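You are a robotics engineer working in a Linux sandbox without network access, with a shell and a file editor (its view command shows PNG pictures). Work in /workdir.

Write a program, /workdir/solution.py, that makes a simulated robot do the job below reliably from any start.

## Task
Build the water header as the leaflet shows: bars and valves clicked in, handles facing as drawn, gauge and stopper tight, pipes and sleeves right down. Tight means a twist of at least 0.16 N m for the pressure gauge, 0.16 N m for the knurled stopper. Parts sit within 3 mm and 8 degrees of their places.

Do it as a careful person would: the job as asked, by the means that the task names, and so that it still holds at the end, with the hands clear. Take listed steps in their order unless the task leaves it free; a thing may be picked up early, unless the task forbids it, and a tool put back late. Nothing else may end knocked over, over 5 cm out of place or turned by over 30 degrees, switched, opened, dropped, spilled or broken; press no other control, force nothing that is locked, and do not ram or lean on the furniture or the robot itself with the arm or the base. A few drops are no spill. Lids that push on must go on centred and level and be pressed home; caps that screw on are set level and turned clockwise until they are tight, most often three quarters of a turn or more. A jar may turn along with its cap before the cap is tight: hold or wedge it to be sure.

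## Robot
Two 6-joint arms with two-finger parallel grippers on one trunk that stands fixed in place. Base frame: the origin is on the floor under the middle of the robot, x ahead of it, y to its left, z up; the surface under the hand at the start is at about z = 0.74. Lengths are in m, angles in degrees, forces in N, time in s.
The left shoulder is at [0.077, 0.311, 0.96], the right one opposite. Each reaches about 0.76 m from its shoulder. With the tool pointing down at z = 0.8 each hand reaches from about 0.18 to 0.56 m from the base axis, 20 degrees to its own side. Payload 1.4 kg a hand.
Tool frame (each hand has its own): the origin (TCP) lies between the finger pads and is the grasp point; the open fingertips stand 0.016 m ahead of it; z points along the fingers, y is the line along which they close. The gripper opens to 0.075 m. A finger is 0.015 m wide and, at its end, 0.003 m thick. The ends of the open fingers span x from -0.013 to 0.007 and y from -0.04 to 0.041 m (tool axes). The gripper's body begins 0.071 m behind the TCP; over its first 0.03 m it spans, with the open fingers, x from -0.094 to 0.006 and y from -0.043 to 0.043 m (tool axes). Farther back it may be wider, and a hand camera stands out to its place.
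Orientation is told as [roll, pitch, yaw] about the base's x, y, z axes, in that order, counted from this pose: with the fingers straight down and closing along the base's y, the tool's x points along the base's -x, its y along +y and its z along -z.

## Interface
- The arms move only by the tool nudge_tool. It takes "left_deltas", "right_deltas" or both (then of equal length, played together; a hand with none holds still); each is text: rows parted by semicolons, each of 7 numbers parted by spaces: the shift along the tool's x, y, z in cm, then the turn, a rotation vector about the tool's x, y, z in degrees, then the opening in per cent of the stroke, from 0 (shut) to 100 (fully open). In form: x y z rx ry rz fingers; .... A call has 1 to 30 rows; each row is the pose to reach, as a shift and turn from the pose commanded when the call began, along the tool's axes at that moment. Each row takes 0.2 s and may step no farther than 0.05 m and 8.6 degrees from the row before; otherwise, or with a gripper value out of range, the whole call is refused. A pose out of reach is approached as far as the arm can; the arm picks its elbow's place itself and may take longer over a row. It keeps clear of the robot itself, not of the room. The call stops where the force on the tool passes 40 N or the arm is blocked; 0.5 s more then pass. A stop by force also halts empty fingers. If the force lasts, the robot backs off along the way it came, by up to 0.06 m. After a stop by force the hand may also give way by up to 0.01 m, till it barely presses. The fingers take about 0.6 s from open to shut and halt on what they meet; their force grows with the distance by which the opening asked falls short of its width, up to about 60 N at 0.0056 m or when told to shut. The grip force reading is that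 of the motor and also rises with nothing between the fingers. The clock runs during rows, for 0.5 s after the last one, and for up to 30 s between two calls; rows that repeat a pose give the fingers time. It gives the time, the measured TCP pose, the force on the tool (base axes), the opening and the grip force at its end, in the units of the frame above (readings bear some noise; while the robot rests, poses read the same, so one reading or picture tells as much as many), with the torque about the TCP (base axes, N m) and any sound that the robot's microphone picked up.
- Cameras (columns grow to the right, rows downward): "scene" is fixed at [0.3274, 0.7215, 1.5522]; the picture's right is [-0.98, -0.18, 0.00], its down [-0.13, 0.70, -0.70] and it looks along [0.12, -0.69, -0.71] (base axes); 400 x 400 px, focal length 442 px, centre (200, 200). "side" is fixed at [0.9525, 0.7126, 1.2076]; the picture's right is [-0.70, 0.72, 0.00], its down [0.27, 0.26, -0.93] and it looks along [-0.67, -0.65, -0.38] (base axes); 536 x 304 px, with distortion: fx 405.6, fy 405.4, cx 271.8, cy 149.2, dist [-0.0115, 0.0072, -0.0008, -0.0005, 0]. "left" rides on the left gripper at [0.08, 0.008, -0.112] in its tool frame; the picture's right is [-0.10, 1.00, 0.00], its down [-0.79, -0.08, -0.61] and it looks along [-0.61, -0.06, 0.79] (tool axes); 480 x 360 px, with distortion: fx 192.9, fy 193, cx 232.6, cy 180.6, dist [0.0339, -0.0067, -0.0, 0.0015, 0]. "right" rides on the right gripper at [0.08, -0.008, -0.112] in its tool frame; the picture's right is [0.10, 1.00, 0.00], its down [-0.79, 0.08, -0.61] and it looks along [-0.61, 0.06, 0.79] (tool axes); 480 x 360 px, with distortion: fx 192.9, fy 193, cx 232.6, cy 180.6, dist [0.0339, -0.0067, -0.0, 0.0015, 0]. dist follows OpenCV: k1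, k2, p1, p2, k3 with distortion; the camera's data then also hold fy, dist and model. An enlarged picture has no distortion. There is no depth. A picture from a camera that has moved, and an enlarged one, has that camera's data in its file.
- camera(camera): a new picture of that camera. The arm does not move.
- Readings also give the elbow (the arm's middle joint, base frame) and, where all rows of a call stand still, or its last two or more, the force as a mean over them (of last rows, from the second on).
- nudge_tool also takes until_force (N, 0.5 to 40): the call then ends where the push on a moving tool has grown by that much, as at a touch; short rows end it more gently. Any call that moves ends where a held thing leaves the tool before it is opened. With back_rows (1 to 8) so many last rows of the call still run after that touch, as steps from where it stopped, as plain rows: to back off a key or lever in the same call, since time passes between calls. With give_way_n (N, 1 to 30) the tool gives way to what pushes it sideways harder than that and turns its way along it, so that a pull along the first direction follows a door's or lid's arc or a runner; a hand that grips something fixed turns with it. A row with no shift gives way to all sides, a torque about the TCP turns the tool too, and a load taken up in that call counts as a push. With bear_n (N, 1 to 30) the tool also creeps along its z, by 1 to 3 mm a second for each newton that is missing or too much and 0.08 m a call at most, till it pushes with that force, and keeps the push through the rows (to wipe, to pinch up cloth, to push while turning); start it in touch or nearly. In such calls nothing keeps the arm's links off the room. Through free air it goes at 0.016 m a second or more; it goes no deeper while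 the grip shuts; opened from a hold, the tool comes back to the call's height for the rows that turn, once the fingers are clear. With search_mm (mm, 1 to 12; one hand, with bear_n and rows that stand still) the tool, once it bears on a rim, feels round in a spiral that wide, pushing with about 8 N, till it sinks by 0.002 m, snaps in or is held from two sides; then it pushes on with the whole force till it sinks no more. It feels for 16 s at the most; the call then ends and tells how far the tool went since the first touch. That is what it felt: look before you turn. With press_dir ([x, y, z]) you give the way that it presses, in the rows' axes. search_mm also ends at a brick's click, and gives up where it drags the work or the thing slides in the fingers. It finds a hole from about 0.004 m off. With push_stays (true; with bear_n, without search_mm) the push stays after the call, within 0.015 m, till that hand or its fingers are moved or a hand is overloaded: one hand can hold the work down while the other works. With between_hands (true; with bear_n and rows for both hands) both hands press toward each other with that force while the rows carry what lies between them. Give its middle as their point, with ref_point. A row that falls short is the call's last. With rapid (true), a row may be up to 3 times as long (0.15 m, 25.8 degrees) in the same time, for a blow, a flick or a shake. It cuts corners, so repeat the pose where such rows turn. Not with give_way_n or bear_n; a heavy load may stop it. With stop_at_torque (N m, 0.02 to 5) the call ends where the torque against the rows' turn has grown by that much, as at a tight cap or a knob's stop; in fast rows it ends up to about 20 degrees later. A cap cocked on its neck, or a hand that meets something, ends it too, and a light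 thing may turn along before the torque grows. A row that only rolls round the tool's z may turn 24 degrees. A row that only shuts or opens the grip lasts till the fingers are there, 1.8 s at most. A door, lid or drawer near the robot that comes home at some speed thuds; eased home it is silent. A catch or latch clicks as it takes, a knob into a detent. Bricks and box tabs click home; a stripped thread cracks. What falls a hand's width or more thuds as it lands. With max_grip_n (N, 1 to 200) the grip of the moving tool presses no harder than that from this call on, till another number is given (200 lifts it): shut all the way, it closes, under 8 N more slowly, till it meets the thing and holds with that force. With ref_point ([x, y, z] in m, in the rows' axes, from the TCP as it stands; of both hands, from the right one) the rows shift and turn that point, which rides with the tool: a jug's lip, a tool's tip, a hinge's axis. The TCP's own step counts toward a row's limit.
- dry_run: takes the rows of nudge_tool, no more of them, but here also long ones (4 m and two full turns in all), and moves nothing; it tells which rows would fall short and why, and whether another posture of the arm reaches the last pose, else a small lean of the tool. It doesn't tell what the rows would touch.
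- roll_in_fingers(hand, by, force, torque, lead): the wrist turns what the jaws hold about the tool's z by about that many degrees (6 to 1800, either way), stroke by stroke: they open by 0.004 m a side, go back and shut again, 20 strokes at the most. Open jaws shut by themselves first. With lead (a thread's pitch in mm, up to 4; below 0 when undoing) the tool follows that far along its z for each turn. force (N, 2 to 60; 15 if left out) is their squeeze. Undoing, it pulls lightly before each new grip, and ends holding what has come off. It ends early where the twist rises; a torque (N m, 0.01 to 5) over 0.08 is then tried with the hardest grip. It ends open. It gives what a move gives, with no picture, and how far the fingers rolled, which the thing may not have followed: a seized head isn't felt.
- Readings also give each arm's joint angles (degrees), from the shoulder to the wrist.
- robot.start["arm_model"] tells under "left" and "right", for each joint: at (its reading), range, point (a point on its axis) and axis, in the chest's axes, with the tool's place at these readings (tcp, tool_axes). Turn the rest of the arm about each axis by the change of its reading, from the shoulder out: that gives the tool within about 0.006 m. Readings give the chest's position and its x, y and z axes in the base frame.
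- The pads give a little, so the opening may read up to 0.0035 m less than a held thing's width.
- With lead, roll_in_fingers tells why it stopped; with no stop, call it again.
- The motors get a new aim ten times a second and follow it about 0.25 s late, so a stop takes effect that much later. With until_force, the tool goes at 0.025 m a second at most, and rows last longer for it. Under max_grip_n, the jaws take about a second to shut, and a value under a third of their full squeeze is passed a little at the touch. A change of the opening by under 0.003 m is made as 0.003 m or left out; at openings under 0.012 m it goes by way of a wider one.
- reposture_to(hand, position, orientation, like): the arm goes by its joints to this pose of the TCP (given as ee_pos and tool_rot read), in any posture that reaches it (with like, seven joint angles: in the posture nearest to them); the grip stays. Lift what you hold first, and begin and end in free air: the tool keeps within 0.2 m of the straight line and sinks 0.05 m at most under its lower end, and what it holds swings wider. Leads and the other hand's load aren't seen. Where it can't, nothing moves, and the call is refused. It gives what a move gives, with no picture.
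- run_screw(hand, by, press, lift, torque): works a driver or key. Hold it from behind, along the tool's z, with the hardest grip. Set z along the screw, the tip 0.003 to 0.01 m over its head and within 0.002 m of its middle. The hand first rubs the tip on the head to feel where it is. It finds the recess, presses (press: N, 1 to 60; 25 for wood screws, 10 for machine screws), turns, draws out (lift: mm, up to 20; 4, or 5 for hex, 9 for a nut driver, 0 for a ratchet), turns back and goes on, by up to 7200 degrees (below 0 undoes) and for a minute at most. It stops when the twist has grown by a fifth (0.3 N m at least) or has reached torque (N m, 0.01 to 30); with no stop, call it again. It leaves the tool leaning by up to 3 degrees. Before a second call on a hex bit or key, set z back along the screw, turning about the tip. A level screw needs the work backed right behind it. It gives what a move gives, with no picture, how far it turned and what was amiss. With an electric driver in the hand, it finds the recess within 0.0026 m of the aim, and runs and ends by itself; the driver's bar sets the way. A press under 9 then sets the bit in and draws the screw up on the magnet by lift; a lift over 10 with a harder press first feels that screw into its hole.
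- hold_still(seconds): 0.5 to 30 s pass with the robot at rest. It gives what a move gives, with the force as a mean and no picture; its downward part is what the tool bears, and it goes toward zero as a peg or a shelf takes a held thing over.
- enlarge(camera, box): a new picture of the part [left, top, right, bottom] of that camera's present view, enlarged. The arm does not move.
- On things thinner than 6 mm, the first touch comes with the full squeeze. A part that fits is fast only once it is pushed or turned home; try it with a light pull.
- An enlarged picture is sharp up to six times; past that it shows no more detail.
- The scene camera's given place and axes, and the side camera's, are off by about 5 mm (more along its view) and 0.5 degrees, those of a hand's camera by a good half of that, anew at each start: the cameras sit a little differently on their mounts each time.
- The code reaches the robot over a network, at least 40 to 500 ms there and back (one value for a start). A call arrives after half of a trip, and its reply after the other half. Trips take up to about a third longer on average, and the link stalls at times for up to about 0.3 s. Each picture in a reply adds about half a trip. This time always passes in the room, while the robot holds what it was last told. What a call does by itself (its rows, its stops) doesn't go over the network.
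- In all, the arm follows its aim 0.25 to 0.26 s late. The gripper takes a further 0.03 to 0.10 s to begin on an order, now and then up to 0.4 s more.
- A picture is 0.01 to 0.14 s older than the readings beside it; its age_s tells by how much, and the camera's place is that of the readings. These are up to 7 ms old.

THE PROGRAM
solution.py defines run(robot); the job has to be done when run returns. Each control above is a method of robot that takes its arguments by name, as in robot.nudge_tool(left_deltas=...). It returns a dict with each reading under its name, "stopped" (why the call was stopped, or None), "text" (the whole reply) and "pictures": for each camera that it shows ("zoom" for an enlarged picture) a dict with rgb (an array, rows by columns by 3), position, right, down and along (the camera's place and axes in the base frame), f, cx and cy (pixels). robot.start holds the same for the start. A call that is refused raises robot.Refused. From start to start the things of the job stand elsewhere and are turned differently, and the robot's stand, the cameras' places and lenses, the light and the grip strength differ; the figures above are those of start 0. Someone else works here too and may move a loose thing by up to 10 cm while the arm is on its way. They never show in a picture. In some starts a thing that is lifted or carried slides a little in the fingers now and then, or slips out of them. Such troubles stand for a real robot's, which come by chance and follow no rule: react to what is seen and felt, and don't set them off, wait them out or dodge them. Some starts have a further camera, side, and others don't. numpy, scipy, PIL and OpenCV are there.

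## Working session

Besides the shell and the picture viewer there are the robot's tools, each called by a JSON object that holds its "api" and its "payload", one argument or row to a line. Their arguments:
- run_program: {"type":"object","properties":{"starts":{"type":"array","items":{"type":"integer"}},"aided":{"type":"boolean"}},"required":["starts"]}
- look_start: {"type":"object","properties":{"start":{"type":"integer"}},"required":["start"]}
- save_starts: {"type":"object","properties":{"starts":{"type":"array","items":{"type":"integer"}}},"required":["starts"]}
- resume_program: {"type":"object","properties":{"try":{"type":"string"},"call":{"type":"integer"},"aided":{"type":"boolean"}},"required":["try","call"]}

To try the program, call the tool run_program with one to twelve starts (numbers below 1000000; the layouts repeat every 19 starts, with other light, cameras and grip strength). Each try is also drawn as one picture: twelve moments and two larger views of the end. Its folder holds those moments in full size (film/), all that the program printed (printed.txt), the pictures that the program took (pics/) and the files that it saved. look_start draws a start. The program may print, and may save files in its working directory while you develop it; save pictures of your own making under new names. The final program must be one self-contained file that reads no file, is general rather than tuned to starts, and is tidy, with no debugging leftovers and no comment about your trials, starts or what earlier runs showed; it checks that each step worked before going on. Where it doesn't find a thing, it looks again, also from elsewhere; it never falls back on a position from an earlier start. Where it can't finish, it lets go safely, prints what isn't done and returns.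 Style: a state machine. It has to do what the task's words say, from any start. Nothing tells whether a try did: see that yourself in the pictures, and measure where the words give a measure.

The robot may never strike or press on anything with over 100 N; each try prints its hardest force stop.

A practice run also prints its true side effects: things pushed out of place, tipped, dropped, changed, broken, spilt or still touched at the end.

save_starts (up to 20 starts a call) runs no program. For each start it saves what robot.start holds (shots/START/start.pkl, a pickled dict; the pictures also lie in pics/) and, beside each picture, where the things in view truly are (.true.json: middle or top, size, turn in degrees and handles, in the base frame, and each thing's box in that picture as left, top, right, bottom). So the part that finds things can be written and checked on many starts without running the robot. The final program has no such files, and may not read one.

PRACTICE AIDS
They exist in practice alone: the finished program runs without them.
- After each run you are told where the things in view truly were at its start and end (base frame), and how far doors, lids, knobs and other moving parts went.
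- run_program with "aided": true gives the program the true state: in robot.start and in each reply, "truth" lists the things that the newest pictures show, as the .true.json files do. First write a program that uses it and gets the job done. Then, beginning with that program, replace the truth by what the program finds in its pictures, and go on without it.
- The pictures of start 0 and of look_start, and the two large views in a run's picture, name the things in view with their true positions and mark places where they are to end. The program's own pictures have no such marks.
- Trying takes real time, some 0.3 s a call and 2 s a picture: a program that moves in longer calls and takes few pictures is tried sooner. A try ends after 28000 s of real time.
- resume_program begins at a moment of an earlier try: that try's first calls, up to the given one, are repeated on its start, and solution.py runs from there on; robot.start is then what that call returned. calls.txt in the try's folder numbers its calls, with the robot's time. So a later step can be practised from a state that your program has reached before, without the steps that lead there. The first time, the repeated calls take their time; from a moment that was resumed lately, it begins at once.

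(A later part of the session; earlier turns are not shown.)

{"api": "resume_program", "payload": {
  "try": "020_start17",
  "call": 166,
  "aided": true
}}

```text
start 17: the program ran to its end; ended at 296 s after 87 calls; force stops 0; side effects: mf ring4 is still touched; mf ring4 does not stay where it was left; picture: runs/022_start17/film.png
truly, at the start (base frame, m): blue pipe stub middle [0.524, 0.539, 0.796], turned -82.0 degrees; copper sleeve middle [0.389, -0.329, 0.764], turned -91.0 degrees; blue pipe stub middle [0.53, 0.49, 0.796], turned -82.0 degrees; copper sleeve middle [0.391, -0.279, 0.764], turned -91.0 degrees; blue pipe stub middle [0.537, 0.44, 0.796], turned -82.0 degrees; copper sleeve middle [0.392, -0.229, 0.764], turned -91.0 degrees; red pipe stub middle [0.543, 0.391, 0.796], turned -82.0 degrees; copper sleeve middle [0.393, -0.179, 0.764], turned -91.0 degrees; red pipe stub middle [0.55, 0.341, 0.796], turned -82.0 degrees; copper sleeve middle [0.394, -0.129, 0.764], turned -91.0 degrees; cold water bar middle [0.389, 0.289, 0.77], turned 75.0 degrees; blue handled valve middle [0.463, -0.131, 0.778], turned -91.0 degrees; blue handled valve middle [0.462, -0.181, 0.778], turned -91.0 degrees; blue handled valve middle [0.461, -0.231, 0.778], turned -91.0 degrees; hot water bar middle [0.462, 0.431, 0.777], turned -82.0 degrees; red handled valve middle [0.459, -0.281, 0.778], turned -91.0 degrees
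truly, at the end (base frame, m): blue pipe stub middle [0.523, 0.539, 0.796], turned -82.0 degrees; copper sleeve middle [0.389, -0.329, 0.764], turned -91.0 degrees; blue pipe stub middle [0.53, 0.49, 0.796], turned -82.0 degrees; copper sleeve middle [0.39, -0.279, 0.764], turned -91.0 degrees; blue pipe stub middle [0.537, 0.44, 0.796], turned -82.0 degrees; copper sleeve middle [0.392, -0.229, 0.764], turned -91.0 degrees; red pipe stub middle [0.543, 0.391, 0.796], turned -82.0 degrees; copper sleeve middle [0.393, -0.179, 0.764], turned -91.0 degrees; red pipe stub middle [0.603, 0.145, 0.898], turned -91.0 degrees; copper sleeve middle [0.604, 0.144, 0.949], turned -70.0 degrees; cold water bar middle [0.39, 0.289, 0.77], turned 77.0 degrees; blue handled valve middle [0.463, -0.131, 0.778], turned -91.0 degrees; blue handled valve middle [0.462, -0.181, 0.778], turned -91.0 degrees; blue handled valve middle [0.461, -0.231, 0.778], turned -91.0 degrees; hot water bar middle [0.602, 0.098, 0.803], turned -90.0 degrees; red handled valve middle [0.596, 0.145, 0.844], turned -93.0 degrees
```

```bash
cd /workdir; ./L 022 220 | grep -v "   tap"
```

```text
[166 0s r1] [{'name': 'red handled valve', 'centre': [0.595, 0.145, 0.844], 'size': [0.029, 0.036, 0.068], 'yaw': -93.0, 'tilt': 2, 'foot_top_z': [0.809, 0.879]}]
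[168 204s r3]    fit l [-0.7  0.3  0.1] mm [ 0.2 -0.1  0.2] deg held 0.96 sup 0.79/569 0.1s
[168 204s r3] watch at [557.6 105.5 923.5] az 57 tilt 79 d 0.17930354456051092 cross 0.976096297431353
[170 209s r11]    fit r [1.3 6.9 1.8] mm [-1.3 -0.6  0.5] deg sup 0.58/345 0.1s
[175 211s r16]    fit l [-0.3 -0.2  2.1] mm [ 0.  -0.1 -0.1] deg held 0.92 r [-1.6 -1.1 -0.1] mm [ 0.1 -0.3 -0.1] deg sup 0.76/665 0.89/137 0.61/351 0.73/142 0.2s
[175 211s r16] checkpoint pipehover
[175 211s r16] line [ 0.8 -0.6  0. ] mm [0.2 1.6 0. ] deg height 10.3
[176 213s r18] line [-0.4 -0.3 -0. ] mm [0.4 1.6 0.1] deg height 10.9
[177 214s r19] line [ 0.4 -0.6 -0. ] mm [0.3 1.5 0. ] deg height 11.5
[178 216s r21] line [ 0.4 -0.6  0. ] mm [0.3 1.5 0. ] deg height 11.5
[179 217s r22] line [-0.7  0.1  0. ] mm [0.3 1.6 0.1] deg height 9.2
[180 218s r24] line [ 0.8 -0.1  0. ] mm [0.3 1.4 0.1] deg height 10.1
[181 219s r25] line [-2.2  0.3  0. ] mm [0.5 2.  0.1] deg height 8.8
[182 220s r26] line [ 0.3 -0.6  0. ] mm [0.4 1.4 0.1] deg height 9.9
[183 221s r28] line [-1.5  0.5  0. ] mm [0.4 1.8 0.1] deg height 8.9
[184 222s r29] line [ 1.  -0.2  0. ] mm [0.3 1.3 0.1] deg height 10.2
[187 223s r32]    fit l [ 0.6  0.1 -0.8] mm [ 0.2  0.2 -0.1] deg held 0.98 r [-0.4 -0.4 -0.3] mm [-0.   0.1 -0. ] deg sup 0.91/143 0.77/147 0.0s
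[187 223s r32] check [-0.   0.5 -0. ] mm [1.1 2.3 0. ] deg
[187 223s r32] line [-0.   0.5 -0. ] mm [1.1 2.3 0. ] deg height 8.0
[188 224s r33] line [-0.6  0.3  0. ] mm [0.8 2.6 0.2] deg height 8.4
[189 225s r35] line [-0.2  0.1  0. ] mm [0.7 2.4 0.2] deg height 8.6
[191 225s r36]    fit l [ 0.1 -0.3 -0. ] mm [ 0.1  0.1 -0. ] deg held 0.98 r [-0.2 -0.4  0. ] mm [-0.   0.1 -0. ] deg sup 0.91/143 0.78/147 0.0s
[191 225s r36] check [ 0.1 -0.3 -0. ] mm [1.1 2.7 0. ] deg
[191 225s r36] checkpoint pipelined
[192 228s r39] dropped [-1.  -0.2 -6.3] mm [1.3 3.3 0. ] deg [-4.6  1.2  0.1] [ 0.09  1.67 -0.46  0.11 -0.1   0.  ]
[194 228s r40]    fit l [0.2 0.2 1.2] mm [ 0.1  0.1 -0. ] deg held 0.97 r [-0.1 -0.1 -0.2] mm [0. 0. 0.] deg sup 0.94/106 0.79/116 0.0s
[194 228s r40] seen [-0.3  0.  -5.3] mm [1.4 3.6 0. ] deg
[194 228s r40] checkpoint pipedropped
[194 228s r40] valve [601.8 144.8 811.9] mm [-0.5 -3.2 -1.9] deg [{'name': 'red handled valve', 'centre': [0.595, 0.145, 0.844], 'size': [0.029, 0.036, 0.068], 'yaw': -93.0, 'tilt': 2, 'foot_top_z': [0.809, 0.879]}]
[195 229s r42] push 3 F [-0.8  0.3  1.3] at [596.4 144.5 907.9] az -15 tilt 32 [-2.7 -0.2 13.8] mm [1.4 3.8 0.8] deg None
[196 231s r45] push 6 F [1.9 0.  4.5] at [596.3 144.2 905.5] az -15 tilt 32 [-2.8 -0.5 11.4] mm [1.4 3.8 0.8] deg None
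[197 232s r47] push 9 F [ 5.2 -1.5  7.1] at [596.8 144.1 899.5] az -15 tilt 32 [-2.4 -0.5  5.4] mm [1.5 3.9 0.8] deg None
[198 234s r50] push 12 F [ 1.9 -0.7  9.2] at [597.3 144.5 892.5] az -15 tilt 32 [-2.1 -0.1 -1.6] mm [1.6 4.3 0.8] deg None
[199 235s r52] push 15 F [ 0.6 -0.3 13.4] at [597.5 144.9 891.1] az -15 tilt 32 [-2.   0.4 -3. ] mm [1.7 4.4 0.9] deg None
[200 237s r54] push 18 F [-5.7  1.9 15.4] at [597.9 145.1 890.1] az -15 tilt 32 [-1.4  0.5 -4.1] mm [1.6 4.2 1. ] deg None
[201 238s r56] push 21 F [-3.1  0.3 19.4] at [598.1 144.9 889.3] az -15 tilt 32 [-1.3  0.3 -4.8] mm [1.6 4.3 0.9] deg None
[202 239s r58]    call nudge_tool left {} F [-3.9, 1.0, 20.2] w 0.0145 | left hand out of reach, approached as far as the arm can: row 2 (row 2: the arm would meet the other arm; short by 0.006 m and 1.0 degrees)
[202 239s r58] push 24 F [-3.9  1.  20.2] at [598.3 144.9 888.8] az -15 tilt 32 [-1.   0.3 -5.4] mm [1.6 4.2 0.9] deg None
[207 241s r63]    fit l [-0.5  0.7 -1.1] mm [-0.6 -0.5  0.1] deg held 0.89 r [-1.4  1.2 -1. ] mm [ 0.1 -0.5 -0.1] deg sup 0.78/736 0.95/103 0.59/297 0.86/57 0.2s
[207 241s r63] seen [1.2 0.2 0.4] mm [0.7 2.9 1. ] deg
[207 241s r63] checkpoint pushed
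[210 249s r70] checkpoint pipeend
[213 257s r77]    fit l [-0.2  0.6 -0.2] mm [ 0.2  0.1 -0.7] deg sup 0.82/779 0.1s
[214 257s r77]    fit l [ 0.2 -1.1  0.1] mm [0.1 0.1 0.1] deg sup 0.89/262 0.0s
[215 259s r79] settle [-1.3 -1.7  1.1] mm [ 0.2 -0.5 -0.2] deg
[216 260s r81] settle [ 0.6 -1.8  0.5] mm [ 0.1 -0.6 -0.1] deg
[217 261s r84] settle [ 0.2 -1.3  0.5] mm [ 0.3 -0.4 -0.1] deg
[218 262s r85] settle [-0.1 -0.8  0.4] mm [ 0.3 -0.  -0.2] deg
[220 264s r88] gripped 0.0183 [ 0.1 -1.5  0.8] mm [ 0.1 -0.2 -0.2] deg
[222 266s r90]    fit l [ 0.2  1.3 -2. ] mm [0.1 0.  0.1] deg held 0.86 sup 0.83/839 0.1s
[223 266s r91]    fit l [-0.1 -0.2  0. ] mm [-0.   0.1  0. ] deg held 0.97 sup 0.86/433 0.1s
[223 266s r91] grasp vs plan [ 0.3 -0.3 -0.8] mm [ 0.1 -1.1 -0.2] deg F [-0.8  0.5 -3.1]
[225 270s r96]    fit l [-4.3  1.3  1.7] mm [ 0.3 -0.7  0.2] deg held 0.87 sup 0.81/526 0.1s
[225 270s r96] watch at [554.8  83.6 977.4] az 65 tilt 85 d 0.19364378633385795 cross 0.9870563294931408
[227 275s r103]    fit r [-5.   1.9  1.3] mm [-1.1 -1.  -0.2] deg sup 0.67/231 0.0s
[232 277s r108]    fit l [-1.4 -0.7  3. ] mm [ 0.2 -0.3 -0.1] deg held 0.88 r [-1.1 -1.1  0.3] mm [-0.  -0.1 -0.1] deg sup 0.80/536 0.97/119 0.69/226 0.95/99 0.1s
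[232 277s r108] checkpoint sleevehover
[232 277s r108] line [ 0.5 -1.5  0. ] mm [0.3 0.3 0. ] deg height 17.3
[233 279s r109] line [-2.1  0.6  0. ] mm [-0.2  0.9 -0.1] deg height 12.7
[234 280s r111] line [-0.8  0.2  0. ] mm [ 0.1  0.6 -0.2] deg height 13.7
[235 281s r112] line [-0.3  0.1  0. ] mm [ 0.   0.5 -0.2] deg height 13.6
[236 282s r114] line [ 0.4  0.2 -0. ] mm [ 0.1  0.3 -0.4] deg height 14.2
[237 283s r115] line [-1.1  1.   0. ] mm [ 0.2  0.6 -0.3] deg height 12.9
[238 284s r117] line [ 0.7  0.4 -0. ] mm [ 0.1  0.2 -0.4] deg height 14.0
[239 285s r118] line [-1.3  0.4  0. ] mm [ 0.1  0.5 -0.5] deg height 11.2
[240 286s r120] line [ 0.4  0.3 -0. ] mm [ 0.1  0.1 -0.4] deg height 11.1
[241 288s r121] line [0.3 0.3 0. ] mm [ 0.1  0.2 -0.4] deg height 11.2
[244 289s r123]    fit l [ 0.5  1.2 -1.1] mm [ 0.  -0.1  0. ] deg held 0.96 r [-0.2 -0.4 -0.2] mm [ 0.   0.1 -0. ] deg sup 0.96/150 0.96/100 0.0s
[244 289s r123] check [ 0.8  1.4 -0. ] mm [ 0.  -0.2  0. ] deg
[244 289s r123] line [ 0.8  1.4 -0. ] mm [ 0.  -0.2  0. ] deg height 10.4
[245 290s r125] line [ 0.4  0.8 -0. ] mm [-0.  -0.2 -0. ] deg height 9.3
[246 291s r126] line [ 0.4  0.8 -0. ] mm [-0.  -0.2 -0. ] deg height 9.3
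[247 292s r127] line [-0.  -0.4 -0. ] mm [-0.  -0.2 -0.2] deg height 9.3
[248 293s r129] line [ 0.  -0.1 -0. ] mm [-0.  -0.2 -0.2] deg height 9.3
[250 293s r130]    fit l [0.1 0.1 0.3] mm [-0.  -0.1 -0. ] deg held 0.97 r [-0.2 -0.2 -0.1] mm [ 0.   0.1 -0. ] deg sup 0.97/155 0.97/100 0.0s
[250 293s r130] check [ 0.1 -0.1 -0. ] mm [-0.  -0.3  0. ] deg
[250 293s r130] checkpoint sleevelined
[251 295s r132] dropped [ 0.1 -0.5  2.3] mm [-0.1 -0.6 -0. ] deg [ 0.7 -0.1  2.4] [ 0.13  2.91 -0.79  0.68  0.16  0.13]
[253 295s r133]    fit l [ 0.1  0.1 -0.7] mm [ 0.  -0.1  0. ] deg held 0.92 r [-0.1 -0.1  0.1] mm [ 0.   0.1 -0. ] deg sup 0.96/123 0.91/79 0.0s
[253 295s r133] seen [ 0.4 -0.3  0.7] mm [ 0.1 -0.5  0. ] deg
[253 295s r133] checkpoint sleevedropped
```

```bash
cd /workdir && ls -la . src exp data && wc -l src/*.py exp/*.py
```

```text
.:
total 132
drwxr-xr-x 10 agent agent  4096 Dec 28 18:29 .
drwxr-xr-x 22 root  root   4096 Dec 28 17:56 ..
-rwxr-xr-x  1 agent agent   163 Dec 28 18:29 L
-rw-r--r--  1 agent agent   446 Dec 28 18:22 build.py
drwxr-xr-x  5 agent agent  4096 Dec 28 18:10 data
-rw-r--r--  1 agent agent  3549 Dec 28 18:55 debug.py
-rw-r--r--  1 agent agent  1120 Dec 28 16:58 dev.py
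drwxr-xr-x  2 agent agent  4096 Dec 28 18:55 exp
drwxr-xr-x  2 agent agent  4096 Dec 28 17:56 pics
drwxr-xr-x 42 agent agent  4096 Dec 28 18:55 runs
drwxr-xr-x 24 agent agent  4096 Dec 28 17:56 shots
-rw-r--r--  1 agent agent 69588 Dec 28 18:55 solution.py
drwxr-xr-x  2 agent agent  4096 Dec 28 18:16 src
drwxr-xr-x  3 agent agent  4096 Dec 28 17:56 start0
drwxr-xr-x  2 agent agent  4096 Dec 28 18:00 tmp

data:
total 20
drwxr-xr-x  5 agent agent 4096 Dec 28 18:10 .
drwxr-xr-x 10 agent agent 4096 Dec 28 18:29 ..
drwxr-xr-x  4 agent agent 4096 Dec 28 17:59 close17
drwxr-xr-x  4 agent agent 4096 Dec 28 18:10 id17
drwxr-xr-x  4 agent agent 4096 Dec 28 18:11 id36

exp:
total 116
drwxr-xr-x  2 agent agent 4096 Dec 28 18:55 .
drwxr-xr-x 10 agent agent 4096 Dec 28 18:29 ..
-rw-r--r--  1 agent agent 3540 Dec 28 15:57 base0.py
-rw-r--r--  1 agent agent 7111 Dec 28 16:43 closeups.py
-rw-r--r--  1 agent agent  929 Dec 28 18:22 e1.py
-rw-r--r--  1 agent agent 1034 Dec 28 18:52 e10.py
-rw-r--r--  1 agent agent  825 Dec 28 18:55 e11.py
-rw-r--r--  1 agent agent 1210 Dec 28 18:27 e2.py
-rw-r--r--  1 agent agent  969 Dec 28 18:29 e3.py
-rw-r--r--  1 agent agent  909 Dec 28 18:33 e4.py
-rw-r--r--  1 agent agent  794 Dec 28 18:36 e5.py
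-rw-r--r--  1 agent agent 1058 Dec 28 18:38 e6.py
-rw-r--r--  1 agent agent  584 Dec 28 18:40 e7.py
-rw-r--r--  1 agent agent 1621 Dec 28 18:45 e8.py
-rw-r--r--  1 agent agent 1459 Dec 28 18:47 e9.py
-rw-r--r--  1 agent agent  513 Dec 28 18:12 fingers.py
-rw-r--r--  1 agent agent 3034 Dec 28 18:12 fingers2.py
-rw-r--r--  1 agent agent 2947 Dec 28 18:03 ident.py
-rw-r--r--  1 agent agent 1295 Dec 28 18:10 ident_fit.py
-rw-r--r--  1 agent agent 2870 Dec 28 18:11 ident_reg.py
-rw-r--r--  1 agent agent 1834 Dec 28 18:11 ident_reg2.py
-rw-r--r--  1 agent agent 2222 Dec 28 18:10 measure0.py
-rw-r--r--  1 agent agent 4040 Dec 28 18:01 measure1.py
-rw-r--r--  1 agent agent 1868 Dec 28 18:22 s17.py
-rw-r--r--  1 agent agent 8276 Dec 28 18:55 sk.py
-rw-r--r--  1 agent agent 1238 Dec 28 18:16 t_plan.py

src:
total 80
drwxr-xr-x  2 agent agent  4096 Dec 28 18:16 .
drwxr-xr-x 10 agent agent  4096 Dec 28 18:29 ..
-rw-r--r--  1 agent agent  3403 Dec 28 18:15 00_head.py
-rw-r--r--  1 agent agent  9689 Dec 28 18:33 10_solids.py
-rw-r--r--  1 agent agent  3836 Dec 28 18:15 15_shapes.py
-rw-r--r--  1 agent agent 12364 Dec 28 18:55 20_arm.py
-rw-r--r--  1 agent agent   249 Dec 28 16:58 25_colours.py
-rw-r--r--  1 agent agent 14815 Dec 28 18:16 30_vision.py
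-rw-r--r--  1 agent agent  4481 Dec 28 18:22 40_plan.py
-rw-r--r--  1 agent agent  6223 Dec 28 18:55 45_cell.py
   116 src/00_head.py
   202 src/10_solids.py
    72 src/15_shapes.py
   261 src/20_arm.py
     6 src/25_colours.py
   270 src/30_vision.py
    93 src/40_plan.py
   139 src/45_cell.py
    63 exp/base0.py
   127 exp/closeups.py
    14 exp/e1.py
    14 exp/e10.py
    11 exp/e11.py
    15 exp/e2.py
    14 exp/e3.py
    13 exp/e4.py
    15 exp/e5.py
    12 exp/e6.py
     8 exp/e7.py
    19 exp/e8.py
    18 exp/e9.py
    10 exp/fingers.py
    40 exp/fingers2.py
    50 exp/ident.py
    21 exp/ident_fit.py
    36 exp/ident_reg.py
    25 exp/ident_reg2.py
    39 exp/measure0.py
    74 exp/measure1.py
    33 exp/s17.py
   137 exp/sk.py
    12 exp/t_plan.py
  1979 total
```

```bash
cd /workdir && cat src/00_head.py src/10_solids.py src/15_shapes.py
```

```text
"""Builds the water header of the leaflet with two arms and their hand cameras.

Every thing on the bench has a simple solid model. The models are fitted to the
edges in the pictures, which tells where the parts, the board and the hands
truly are. A state machine then takes the parts through the leaflet's steps.
"""
import numpy as np
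import cv2
from scipy.spatial import ConvexHull
from scipy.spatial.transform import Rotation

MM = 0.001
DEG = np.pi / 180
HANDS = ("left", "right")
X, Y, Z = np.eye(3)
BENCH_Z = 0.74
RNG = np.random.default_rng(0)


# ---------------------------------------------------------------- poses

def norm(v):
    return np.sqrt((np.asarray(v) ** 2).sum(-1))


def unit(v):
    return np.asarray(v) / np.maximum(norm(v), 1e-12)[..., None]


def turn(vector):
    """Rotation matrices of rotation vectors."""
    angle = norm(vector)[..., None, None]
    skew = np.cross(np.eye(3), unit(vector)[..., None, :])
    return np.eye(3) + np.sin(angle) * skew + (1 - np.cos(angle)) * skew @ skew


def turn_vector(matrix):
    return Rotation.from_matrix(matrix.reshape(-1, 3, 3)).as_rotvec().reshape(matrix.shape[:-1])


def transposed(matrix):
    return np.swapaxes(matrix, -1, -2)


def turn_onto(a, b):
    """The shortest rotation that takes direction a to direction b."""
    axis = np.cross(a, b)
    return turn(unit(axis) * np.arctan2(norm(axis), (a * b).sum(-1))[..., None])


def angle_between(a, b):
    return np.arctan2(norm(np.cross(a, b)), (a * b).sum(-1))


def wrap(angle):
    return (angle + np.pi) % (2 * np.pi) - np.pi


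def pose(place=(0, 0, 0), axes=np.eye(3)):
    place, axes = np.asarray(place, float), np.asarray(axes)
    out = np.zeros(np.broadcast_shapes(place.shape[:-1], axes.shape[:-2]) + (4, 4))
    out[..., :3, :3], out[..., :3, 3], out[..., 3, 3] = axes, place, 1
    return out


def inverse(frame):
    return np.linalg.inv(frame)


def carry(frame, points):
    """Points given in a frame, told in that frame's parent."""
    points = np.asarray(points, float)
    if points.ndim == 1:
        return frame[..., :3, :3] @ points + frame[..., :3, 3]
    return points @ transposed(frame[..., :3, :3]) + frame[..., None, :3, 3]


def shifted(frame, shift):
    return pose(shift) @ frame


def twist_about(twist, centre):
    """The motion that turns by twist[3:] about a centre and shifts by twist[:3]."""
    axes = turn(twist[..., 3:])
    return pose(centre + twist[..., :3] - (axes @ centre[..., None])[..., 0], axes)


def turned(frame, vector, centre):
    vector = np.asarray(vector, float)
    return twist_about(np.concatenate([0 * vector, vector], -1), centre) @ frame


def difference(new, old):
    """Shift and turn from one pose to another, in base axes."""
    return np.concatenate([(new - old)[..., :3, 3], turn_vector(new[..., :3, :3] @ transposed(old[..., :3, :3]))], -1)


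def blend(a, b, share):
    step = difference(b, a) * np.asarray(share)[..., None]
    return pose(a[:3, 3] + step[..., :3], turn(step[..., 3:]) @ a[:3, :3])


def twist_pose(twist):
    return pose(twist[..., :3], turn(twist[..., 3:]))


def doubt(across, up, lean, spin):
    """Covariance of a pose from its spreads in mm and degrees."""
    return np.diag(np.r_[np.array([across, across, up]) * MM, np.array([lean, lean, spin]) * DEG] ** 2)


def turned_doubt(cov, axes):
    both = np.kron(np.eye(2), axes)
    return both @ cov @ both.T


# ---------------------------------------------------------------- solids

BENCH, WOOD, BRASS, COPPER, RED, BLUE, DARK, PALE, STEEL, ANY = range(10)


class Solid:
    """A convex block of up to eight faces, or a cylinder along its own z."""

    def __init__(self, material, frame, half, radius=0.0, bore=0.0, corners=None, crisp=1.0):
        self.material, self.frame, self.half = material, frame, half
        self.radius, self.bore, self.crisp = radius, bore, crisp
        self.planes = np.tile([0, 0, 1, -9.0], (8, 1))
        if corners is None:
            self.planes[:2] = [[0, 0, 1, -half[2]], [0, 0, -1, -half[2]]]
            self.reach = np.hypot(radius, half[2])
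            self.edges = self.rims()
        else:
            self.hull = ConvexHull(corners)
            first = np.unique(self.hull.equations.round(4) + 0.0, axis=0, return_index=True)[1]
            self.planes[:len(first)] = self.hull.equations[first]
            self.reach = norm(corners).max()
            self.edges = self.creases()

    def rims(self):
        """Rows of point, direction and the two faces' normals, one for each mm of edge."""
        rows = []
        for radius in filter(None, (self.radius, self.bore)):
            out = circle(int(2 * np.pi * radius / MM))
            for end in (Z, -Z):
                cap = np.broadcast_to(end, out.shape)
                wall = out if radius == self.radius else cap
                rows.append(np.c_[radius * out + self.half[2] * end, np.cross(Z, out), cap, wall])
        return np.vstack(rows)

    def creases(self):
        hull, rows = self.hull, [np.zeros((0, 12))]
        for face, others in enumerate(hull.neighbors):
            for other in others[others > face] if self.crisp else ():
                one, two = hull.equations[[face, other], :3]
                a, b = hull.points[np.intersect1d(hull.simplices[face], hull.simplices[other])]
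                count = int(norm(b - a) / MM)
                if one @ two < 0.99 and count > 2:
                    points = np.linspace(a, b, count + 1)[1:-1]
                    rows.append(np.c_[points, np.tile(np.r_[unit(b - a), one, two], (count - 1, 1))])
        return np.vstack(rows)

    def skin(self, step):
        """Points spread over the surface, in the shape's frame."""
        if self.radius:
            ring = circle(max(6, int(2 * np.pi * self.radius / step))) * self.radius
            levels = np.linspace(-1, 1, 2 + int(2 * self.half[2] / step)) * self.half[2]
            points = [ring + z * Z for z in levels] + [ring[::2] / 2 + z * Z for z in levels[[0, -1]]]
        else:
            points = [self.hull.points]
            for a, b, c in self.hull.points[self.hull.simplices]:
                n = 1 + int(1.3 * max(norm(b - a), norm(c - a), norm(c - b)) / step)
                i, j = np.triu_indices(n + 1)
                points.append(a + np.outer(i / n, b - a) + np.outer(1 - j / n, c - a))
        points = np.vstack(points)
        return carry(self.frame, points[np.unique((1.3 * points / step).round(), axis=0, return_index=True)[1]])


def circle(count):
    angles = np.arange(count) * 2 * np.pi / count
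    return np.c_[np.cos(angles), np.sin(angles), 0 * angles]


def block(material, corners, crisp=1.0):
    """The convex hull of corners given in mm."""
    corners = np.array(corners, float) * MM
    low, high = corners.min(0), corners.max(0)
    middle = (low + high) / 2
    return Solid(material, pose(middle), (high - low) / 2, corners=corners - middle, crisp=crisp)


def box(material, xs, ys, zs, crisp=1.0):
    return block(material, [(x, y, z) for x in xs for y in ys for z in zs], crisp)


def nut(material, flats, zs, y=0.0, spin=0.0, crisp=1.0):
    ring = circle(6) @ turn(spin * DEG * Z).T * flats / np.sqrt(3)
    return block(material, np.vstack([ring + [0, y, z] for z in zs]), crisp)


def rod(material, radius, span, axis=Z, at=(0, 0, 0), bore=0.0, crisp=1.0):
    frame = pose((np.array(at) + axis * np.mean(span)) * MM, turn_onto(Z, axis))
    half = np.array([radius, radius, abs(span[1] - span[0]) / 2]) * MM
    return Solid(material, frame, half, radius * MM, bore * MM, crisp=crisp)


class Shape:
    """Solids joined rigidly."""

    FIELDS = ("material", "frame", "half", "radius", "bore", "crisp", "planes", "reach")

    def __init__(self, solids):
        self.solids = solids
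        for name in self.FIELDS:
            setattr(self, name, np.array([getattr(s, name) for s in solids]))
        centres = self.frame[:, :3, 3]
        spans = (abs(self.frame[:, :3, :3]) @ self.half[..., None])[..., 0]
        self.low, self.high = (centres - spans).min(0), (centres + spans).max(0)
        self.middle, self.size = (self.low + self.high) / 2, norm(self.high - self.low) / 2
        self.centroid = np.average(centres, 0, self.half.prod(1))
        self.skins = {}

    def skin(self, step):
        if step not in self.skins:
            self.skins[step] = np.vstack([s.skin(step) for s in self.solids])
        return self.skins[step]


class Body:
    """A shape at a pose; cov tells how well that pose is known (None: exactly)."""

    def __init__(self, name, shape, frame, cov=None, holder=None):
        self.name, self.shape, self.frame, self.cov, self.holder = name, shape, frame, cov, holder
        self.support, self.seen = 0.0, 0.0

    @property
    def middle(self):
        return carry(self.frame, self.shape.middle)

    def put(self, frame):
        """Gives the body a new pose; its covariance turns with it."""
        if self.cov is not None:
            self.cov = turned_doubt(self.cov, frame[:3, :3] @ self.frame[:3, :3].T)
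        self.frame = frame


class Scene:
    """The solids of several bodies in the base frame, for rays and distances."""

    def __init__(self, bodies):
        self.bodies = bodies
        for name in Shape.FIELDS:
            setattr(self, name, np.concatenate([getattr(b.shape, name) for b in bodies]))
        self.solids = [s for b in bodies for s in b.shape.solids]
        self.owner = np.concatenate([[i] * len(b.shape.solids) for i, b in enumerate(bodies)])
        self.frame = np.array([b.frame for b in bodies])[self.owner] @ self.frame
        self.axes, self.centre = self.frame[:, :3, :3], self.frame[:, :3, 3]

    def cast(self, eye, rays):
        """Depth, solid, material and normal of what unit rays from one eye meet first."""
        towards = self.centre - eye
        slack = (towards ** 2).sum(1) - self.reach ** 2
        ray, solid = np.nonzero(rays @ towards.T > np.where(slack > 0, np.sqrt(abs(slack)), -9))
        start = np.einsum("mi,mij->mj", -towards, self.axes)
        height = (np.einsum("mki,mi->mk", self.planes[..., :3], start) + self.planes[..., 3])[solid]
        start, way = start[solid], np.einsum("ni,nij->nj", rays[ray], self.axes[solid])
        normals = self.planes[solid, :, :3]
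        rate = np.einsum("nki,ni->nk", normals, way) + 1e-12
        times = -height / rate
        entries = np.where(rate < 0, times, -9)
        enter, leave = entries.max(1), np.where(rate > 0, times, 9).min(1)
        normal = normals[np.arange(len(ray)), entries.argmax(1)]
        radius = np.where(self.radius[solid] > 0, self.radius[solid], 99)
        a = (way[:, :2] ** 2).sum(1) + 1e-12
        b = (way[:, :2] * start[:, :2]).sum(1)
        square = b * b - a * ((start[:, :2] ** 2).sum(1) - radius ** 2)
        root = np.sqrt(abs(square))
        on_wall = (-b - root) / a > enter
        enter = np.where(on_wall, (-b - root) / a, enter)
        spot = (start + enter[:, None] * way) * [1, 1, 0]
        normal = np.where(on_wall[:, None], unit(spot), normal)
        material = np.where(norm(spot) < self.bore[solid], DARK, self.material[solid])
        hits = np.nonzero((square > 0) & (enter > 0) & (enter < np.minimum(leave, (root - b) / a)))[0]
        hits = hits[np.argsort(-enter[hits])]
        out = np.full(len(rays), 9.0), np.full(len(rays), -1), np.full(len(rays), ANY), np.zeros_like(rays)
        normal = np.einsum("nij,nj->ni", self.axes[solid[hits]], normal[hits])
        for target, value in zip(out, (enter[hits], solid[hits], material[hits], normal)):
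            target[ray[hits]] = value
        return out

    def distance(self, points, limit=0.03):
        """How far each point is from the nearest solid, up to a limit."""
        flat = points.reshape(-1, 3).astype(np.float32)
        out = np.full(len(flat), limit, np.float32)
        spans = (abs(self.axes) @ self.half[..., None])[..., 0] + limit
        lows, highs = self.centre - spans, self.centre + spans
        near = (lows < flat.max(0)).all(1) & (highs > flat.min(0)).all(1)
        columns = np.ascontiguousarray(flat.T)
        for owner in np.unique(self.owner[near]):
            group = np.nonzero(near & (self.owner == owner))[0]
            close = inside_box(columns, lows[group].min(0), highs[group].max(0))
            nearby = columns[:, close]
            for i in group if len(close) else ():
                chosen = close[inside_box(nearby, lows[i], highs[i])]
                if len(chosen):
                    local = self.axes[i].T @ (flat[chosen] - self.centre[i]).T
                    gap = (self.planes[i, :, :3] @ local + self.planes[i, :, 3:]).max(0)
                    if self.radius[i]:
                        gap = np.maximum(gap, np.hypot(local[0], local[1]) - self.radius[i])
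                    out[chosen] = np.minimum(out[chosen], gap)
        return out.reshape(points.shape[:-1])


def inside_box(columns, low, high):
    low, high = low.astype(np.float32)[:, None], high.astype(np.float32)[:, None]
    return np.nonzero(((columns > low) & (columns < high)).all(0))[0]


# ---------------------------------------------------------------- the things of the job (mm)

BAR_HALF = {BLUE: 110, RED: 85}
BAR_ROW = {BLUE: -40.5, RED: 51.3}
BAR_SEAT = {BLUE: 22, RED: 42}


def board_shape():
    solids = [box(WOOD, (-95, 95), (-149.8, 149.8), (0, 11.7))]
    solids += [rod(STEEL, 4, (11.7, 13), at=(x, y, 0), crisp=0.5) for x in (-83, 83) for y in (-138, 138)]
    for colour, half in BAR_HALF.items():
        x, seat = BAR_ROW[colour], BAR_SEAT[colour]
        for side, wall in ((1, 4), (-1, 18.2)):
            ys = (side * (half - 17), side * (half + 5))
            solids.append(box(colour, (x - 18.6, x + 18.6), ys, (11.7, seat)))
            solids += [box(colour, (x + s * 15, x + s * 18.2), ys, (seat, seat + 18.5)) for s in (-1, 1)]
            solids.append(box(colour, (x - 15, x + 15), (side * (half + 1), ys[1]), (seat, seat + wall)))
    return Shape(solids)


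def port_places(colour):
    return np.arange(BAR_HALF[colour] - 25, 50 - BAR_HALF[colour], -50)


def bar_shape(colour):
    half = BAR_HALF[colour]
    return Shape([box(BRASS, (-13.3, 13.3), (0.7 - half, half - 0.7), (-13.3, 13.6)),
                  rod(BRASS, 9, (half - 0.7, half + 9.3), Y), rod(colour, 11.4, (half + 9.3, half + 24.4), Y),
                  box(colour, (-13.6, 13.6), (-24.5, 24.5), (-8.5, 8.5), 0.5),
                  nut(STEEL, 18.6, (13.6, 28), 25 - half)]
                 + [rod(BRASS, 11.6, (13.6, 28), at=(0, y, 0), bore=8) for y in port_places(colour)])


def valve_shape(colour):
    return Shape([rod(COPPER, 7, (0, 13)), nut(BRASS, 21.3, (13, 20)),
                  rod(BRASS, 11.8, (20, 42), crisp=0.6), rod(BRASS, 11.4, (42, 47.8)),
                  rod(BRASS, 5.6, (47.8, 66)), rod(BRASS, 4.5, (66, 67.4), crisp=0.5),
                  rod(STEEL, 3, (-19, -10), X, (0, 0, 31.7), crisp=0.5),
                  box(colour, (-23.1, -18.5), (-14.2, 14.2), (26.7, 36.7))])


BOARD = board_shape()
BARS = {colour: bar_shape(colour) for colour in (RED, BLUE)}
VALVES = {colour: valve_shape(colour) for colour in (RED, BLUE)}
PIPES = {colour: Shape([rod(colour, 7.8, (0, 80), bore=5.7)]) for colour in (RED, BLUE)}
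SLEEVE = Shape([rod(COPPER, 9.3, (0, 15.8), bore=8.2)])
STOPPER = Shape([rod(BRASS, 6, (0, 15)), rod(BRASS, 13.7, (15, 30))])
GAUGE = Shape([rod(BRASS, 6, (0, 12)), rod(BRASS, 8, (12, 20), crisp=0.3), rod(DARK, 22, (20, 41.7)),
               rod(PALE, 20.8, (41.7, 41.9))])
PARTS_TRAY = Shape([box(WOOD, (-100, 110), (-125, 125), (0, 15.7))]
                   + [rod(DARK, 7.5, (15.7, 15.8), at=(0, y, 0)) for y in range(-100, 101, 50)]
                   + [rod(DARK, 6.5, (15.7, 15.8), at=(75, y, 0)) for y in (-50, 50)])
PIPE_TRAY = Shape([box(WOOD, (-105, 105), (-130, 130), (0, 16))])
BENCH_TOP = Shape([box(BENCH, (0, 1100), (-700, 800), (-40, 0), 0)])


def finger_shape(side):
    """One finger, with its pad in the plane y = 0 of the tool frame."""
    levels = ((15.7, 5.4, -6.5, 0, 2.8), (-8, 4.7, -25.8, 0.3, 7.4), (-39, 6.3, -57.4, 3.3, 18.4),
              (-54, 6.5, -94, 3.3, 23), (-68, 6.5, -94, 3.3, 23))
    return Shape([block(DARK, [(x, side * y, z) for z, front, back, inner, outer in levels[i:i + 2]
                               for x in (front, back) for y in (inner, outer)], float(i < 2)) for i in range(4)])


FINGERS = {side: finger_shape(side) for side in (-1, 1)}
PALM = Shape([box(DARK, (-94, 7), (-43, 43), (-86, -58), 0), rod(DARK, 31, (-195, -86), at=(-44, 0, 0), crisp=0)])
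CAMERA_BOX = Shape([box(DARK, (-15, 98), (-20, 20), (-137, -119), 0)])
WRIST_MOTOR = Shape([rod(DARK, 34, (-98, 0), X, crisp=0), box(DARK, (-70, 35), (-35, 35), (-105, -25), 0)])
LINKS = [Shape([rod(PALE, 42, (-30, length + 30), crisp=0)]) for length in (264, 252)]
TRUNK = Shape([box(DARK, (-150, 150), (-420, 420), (780, 905), 0), rod(DARK, 45, (900, 1600), crisp=0)])
```

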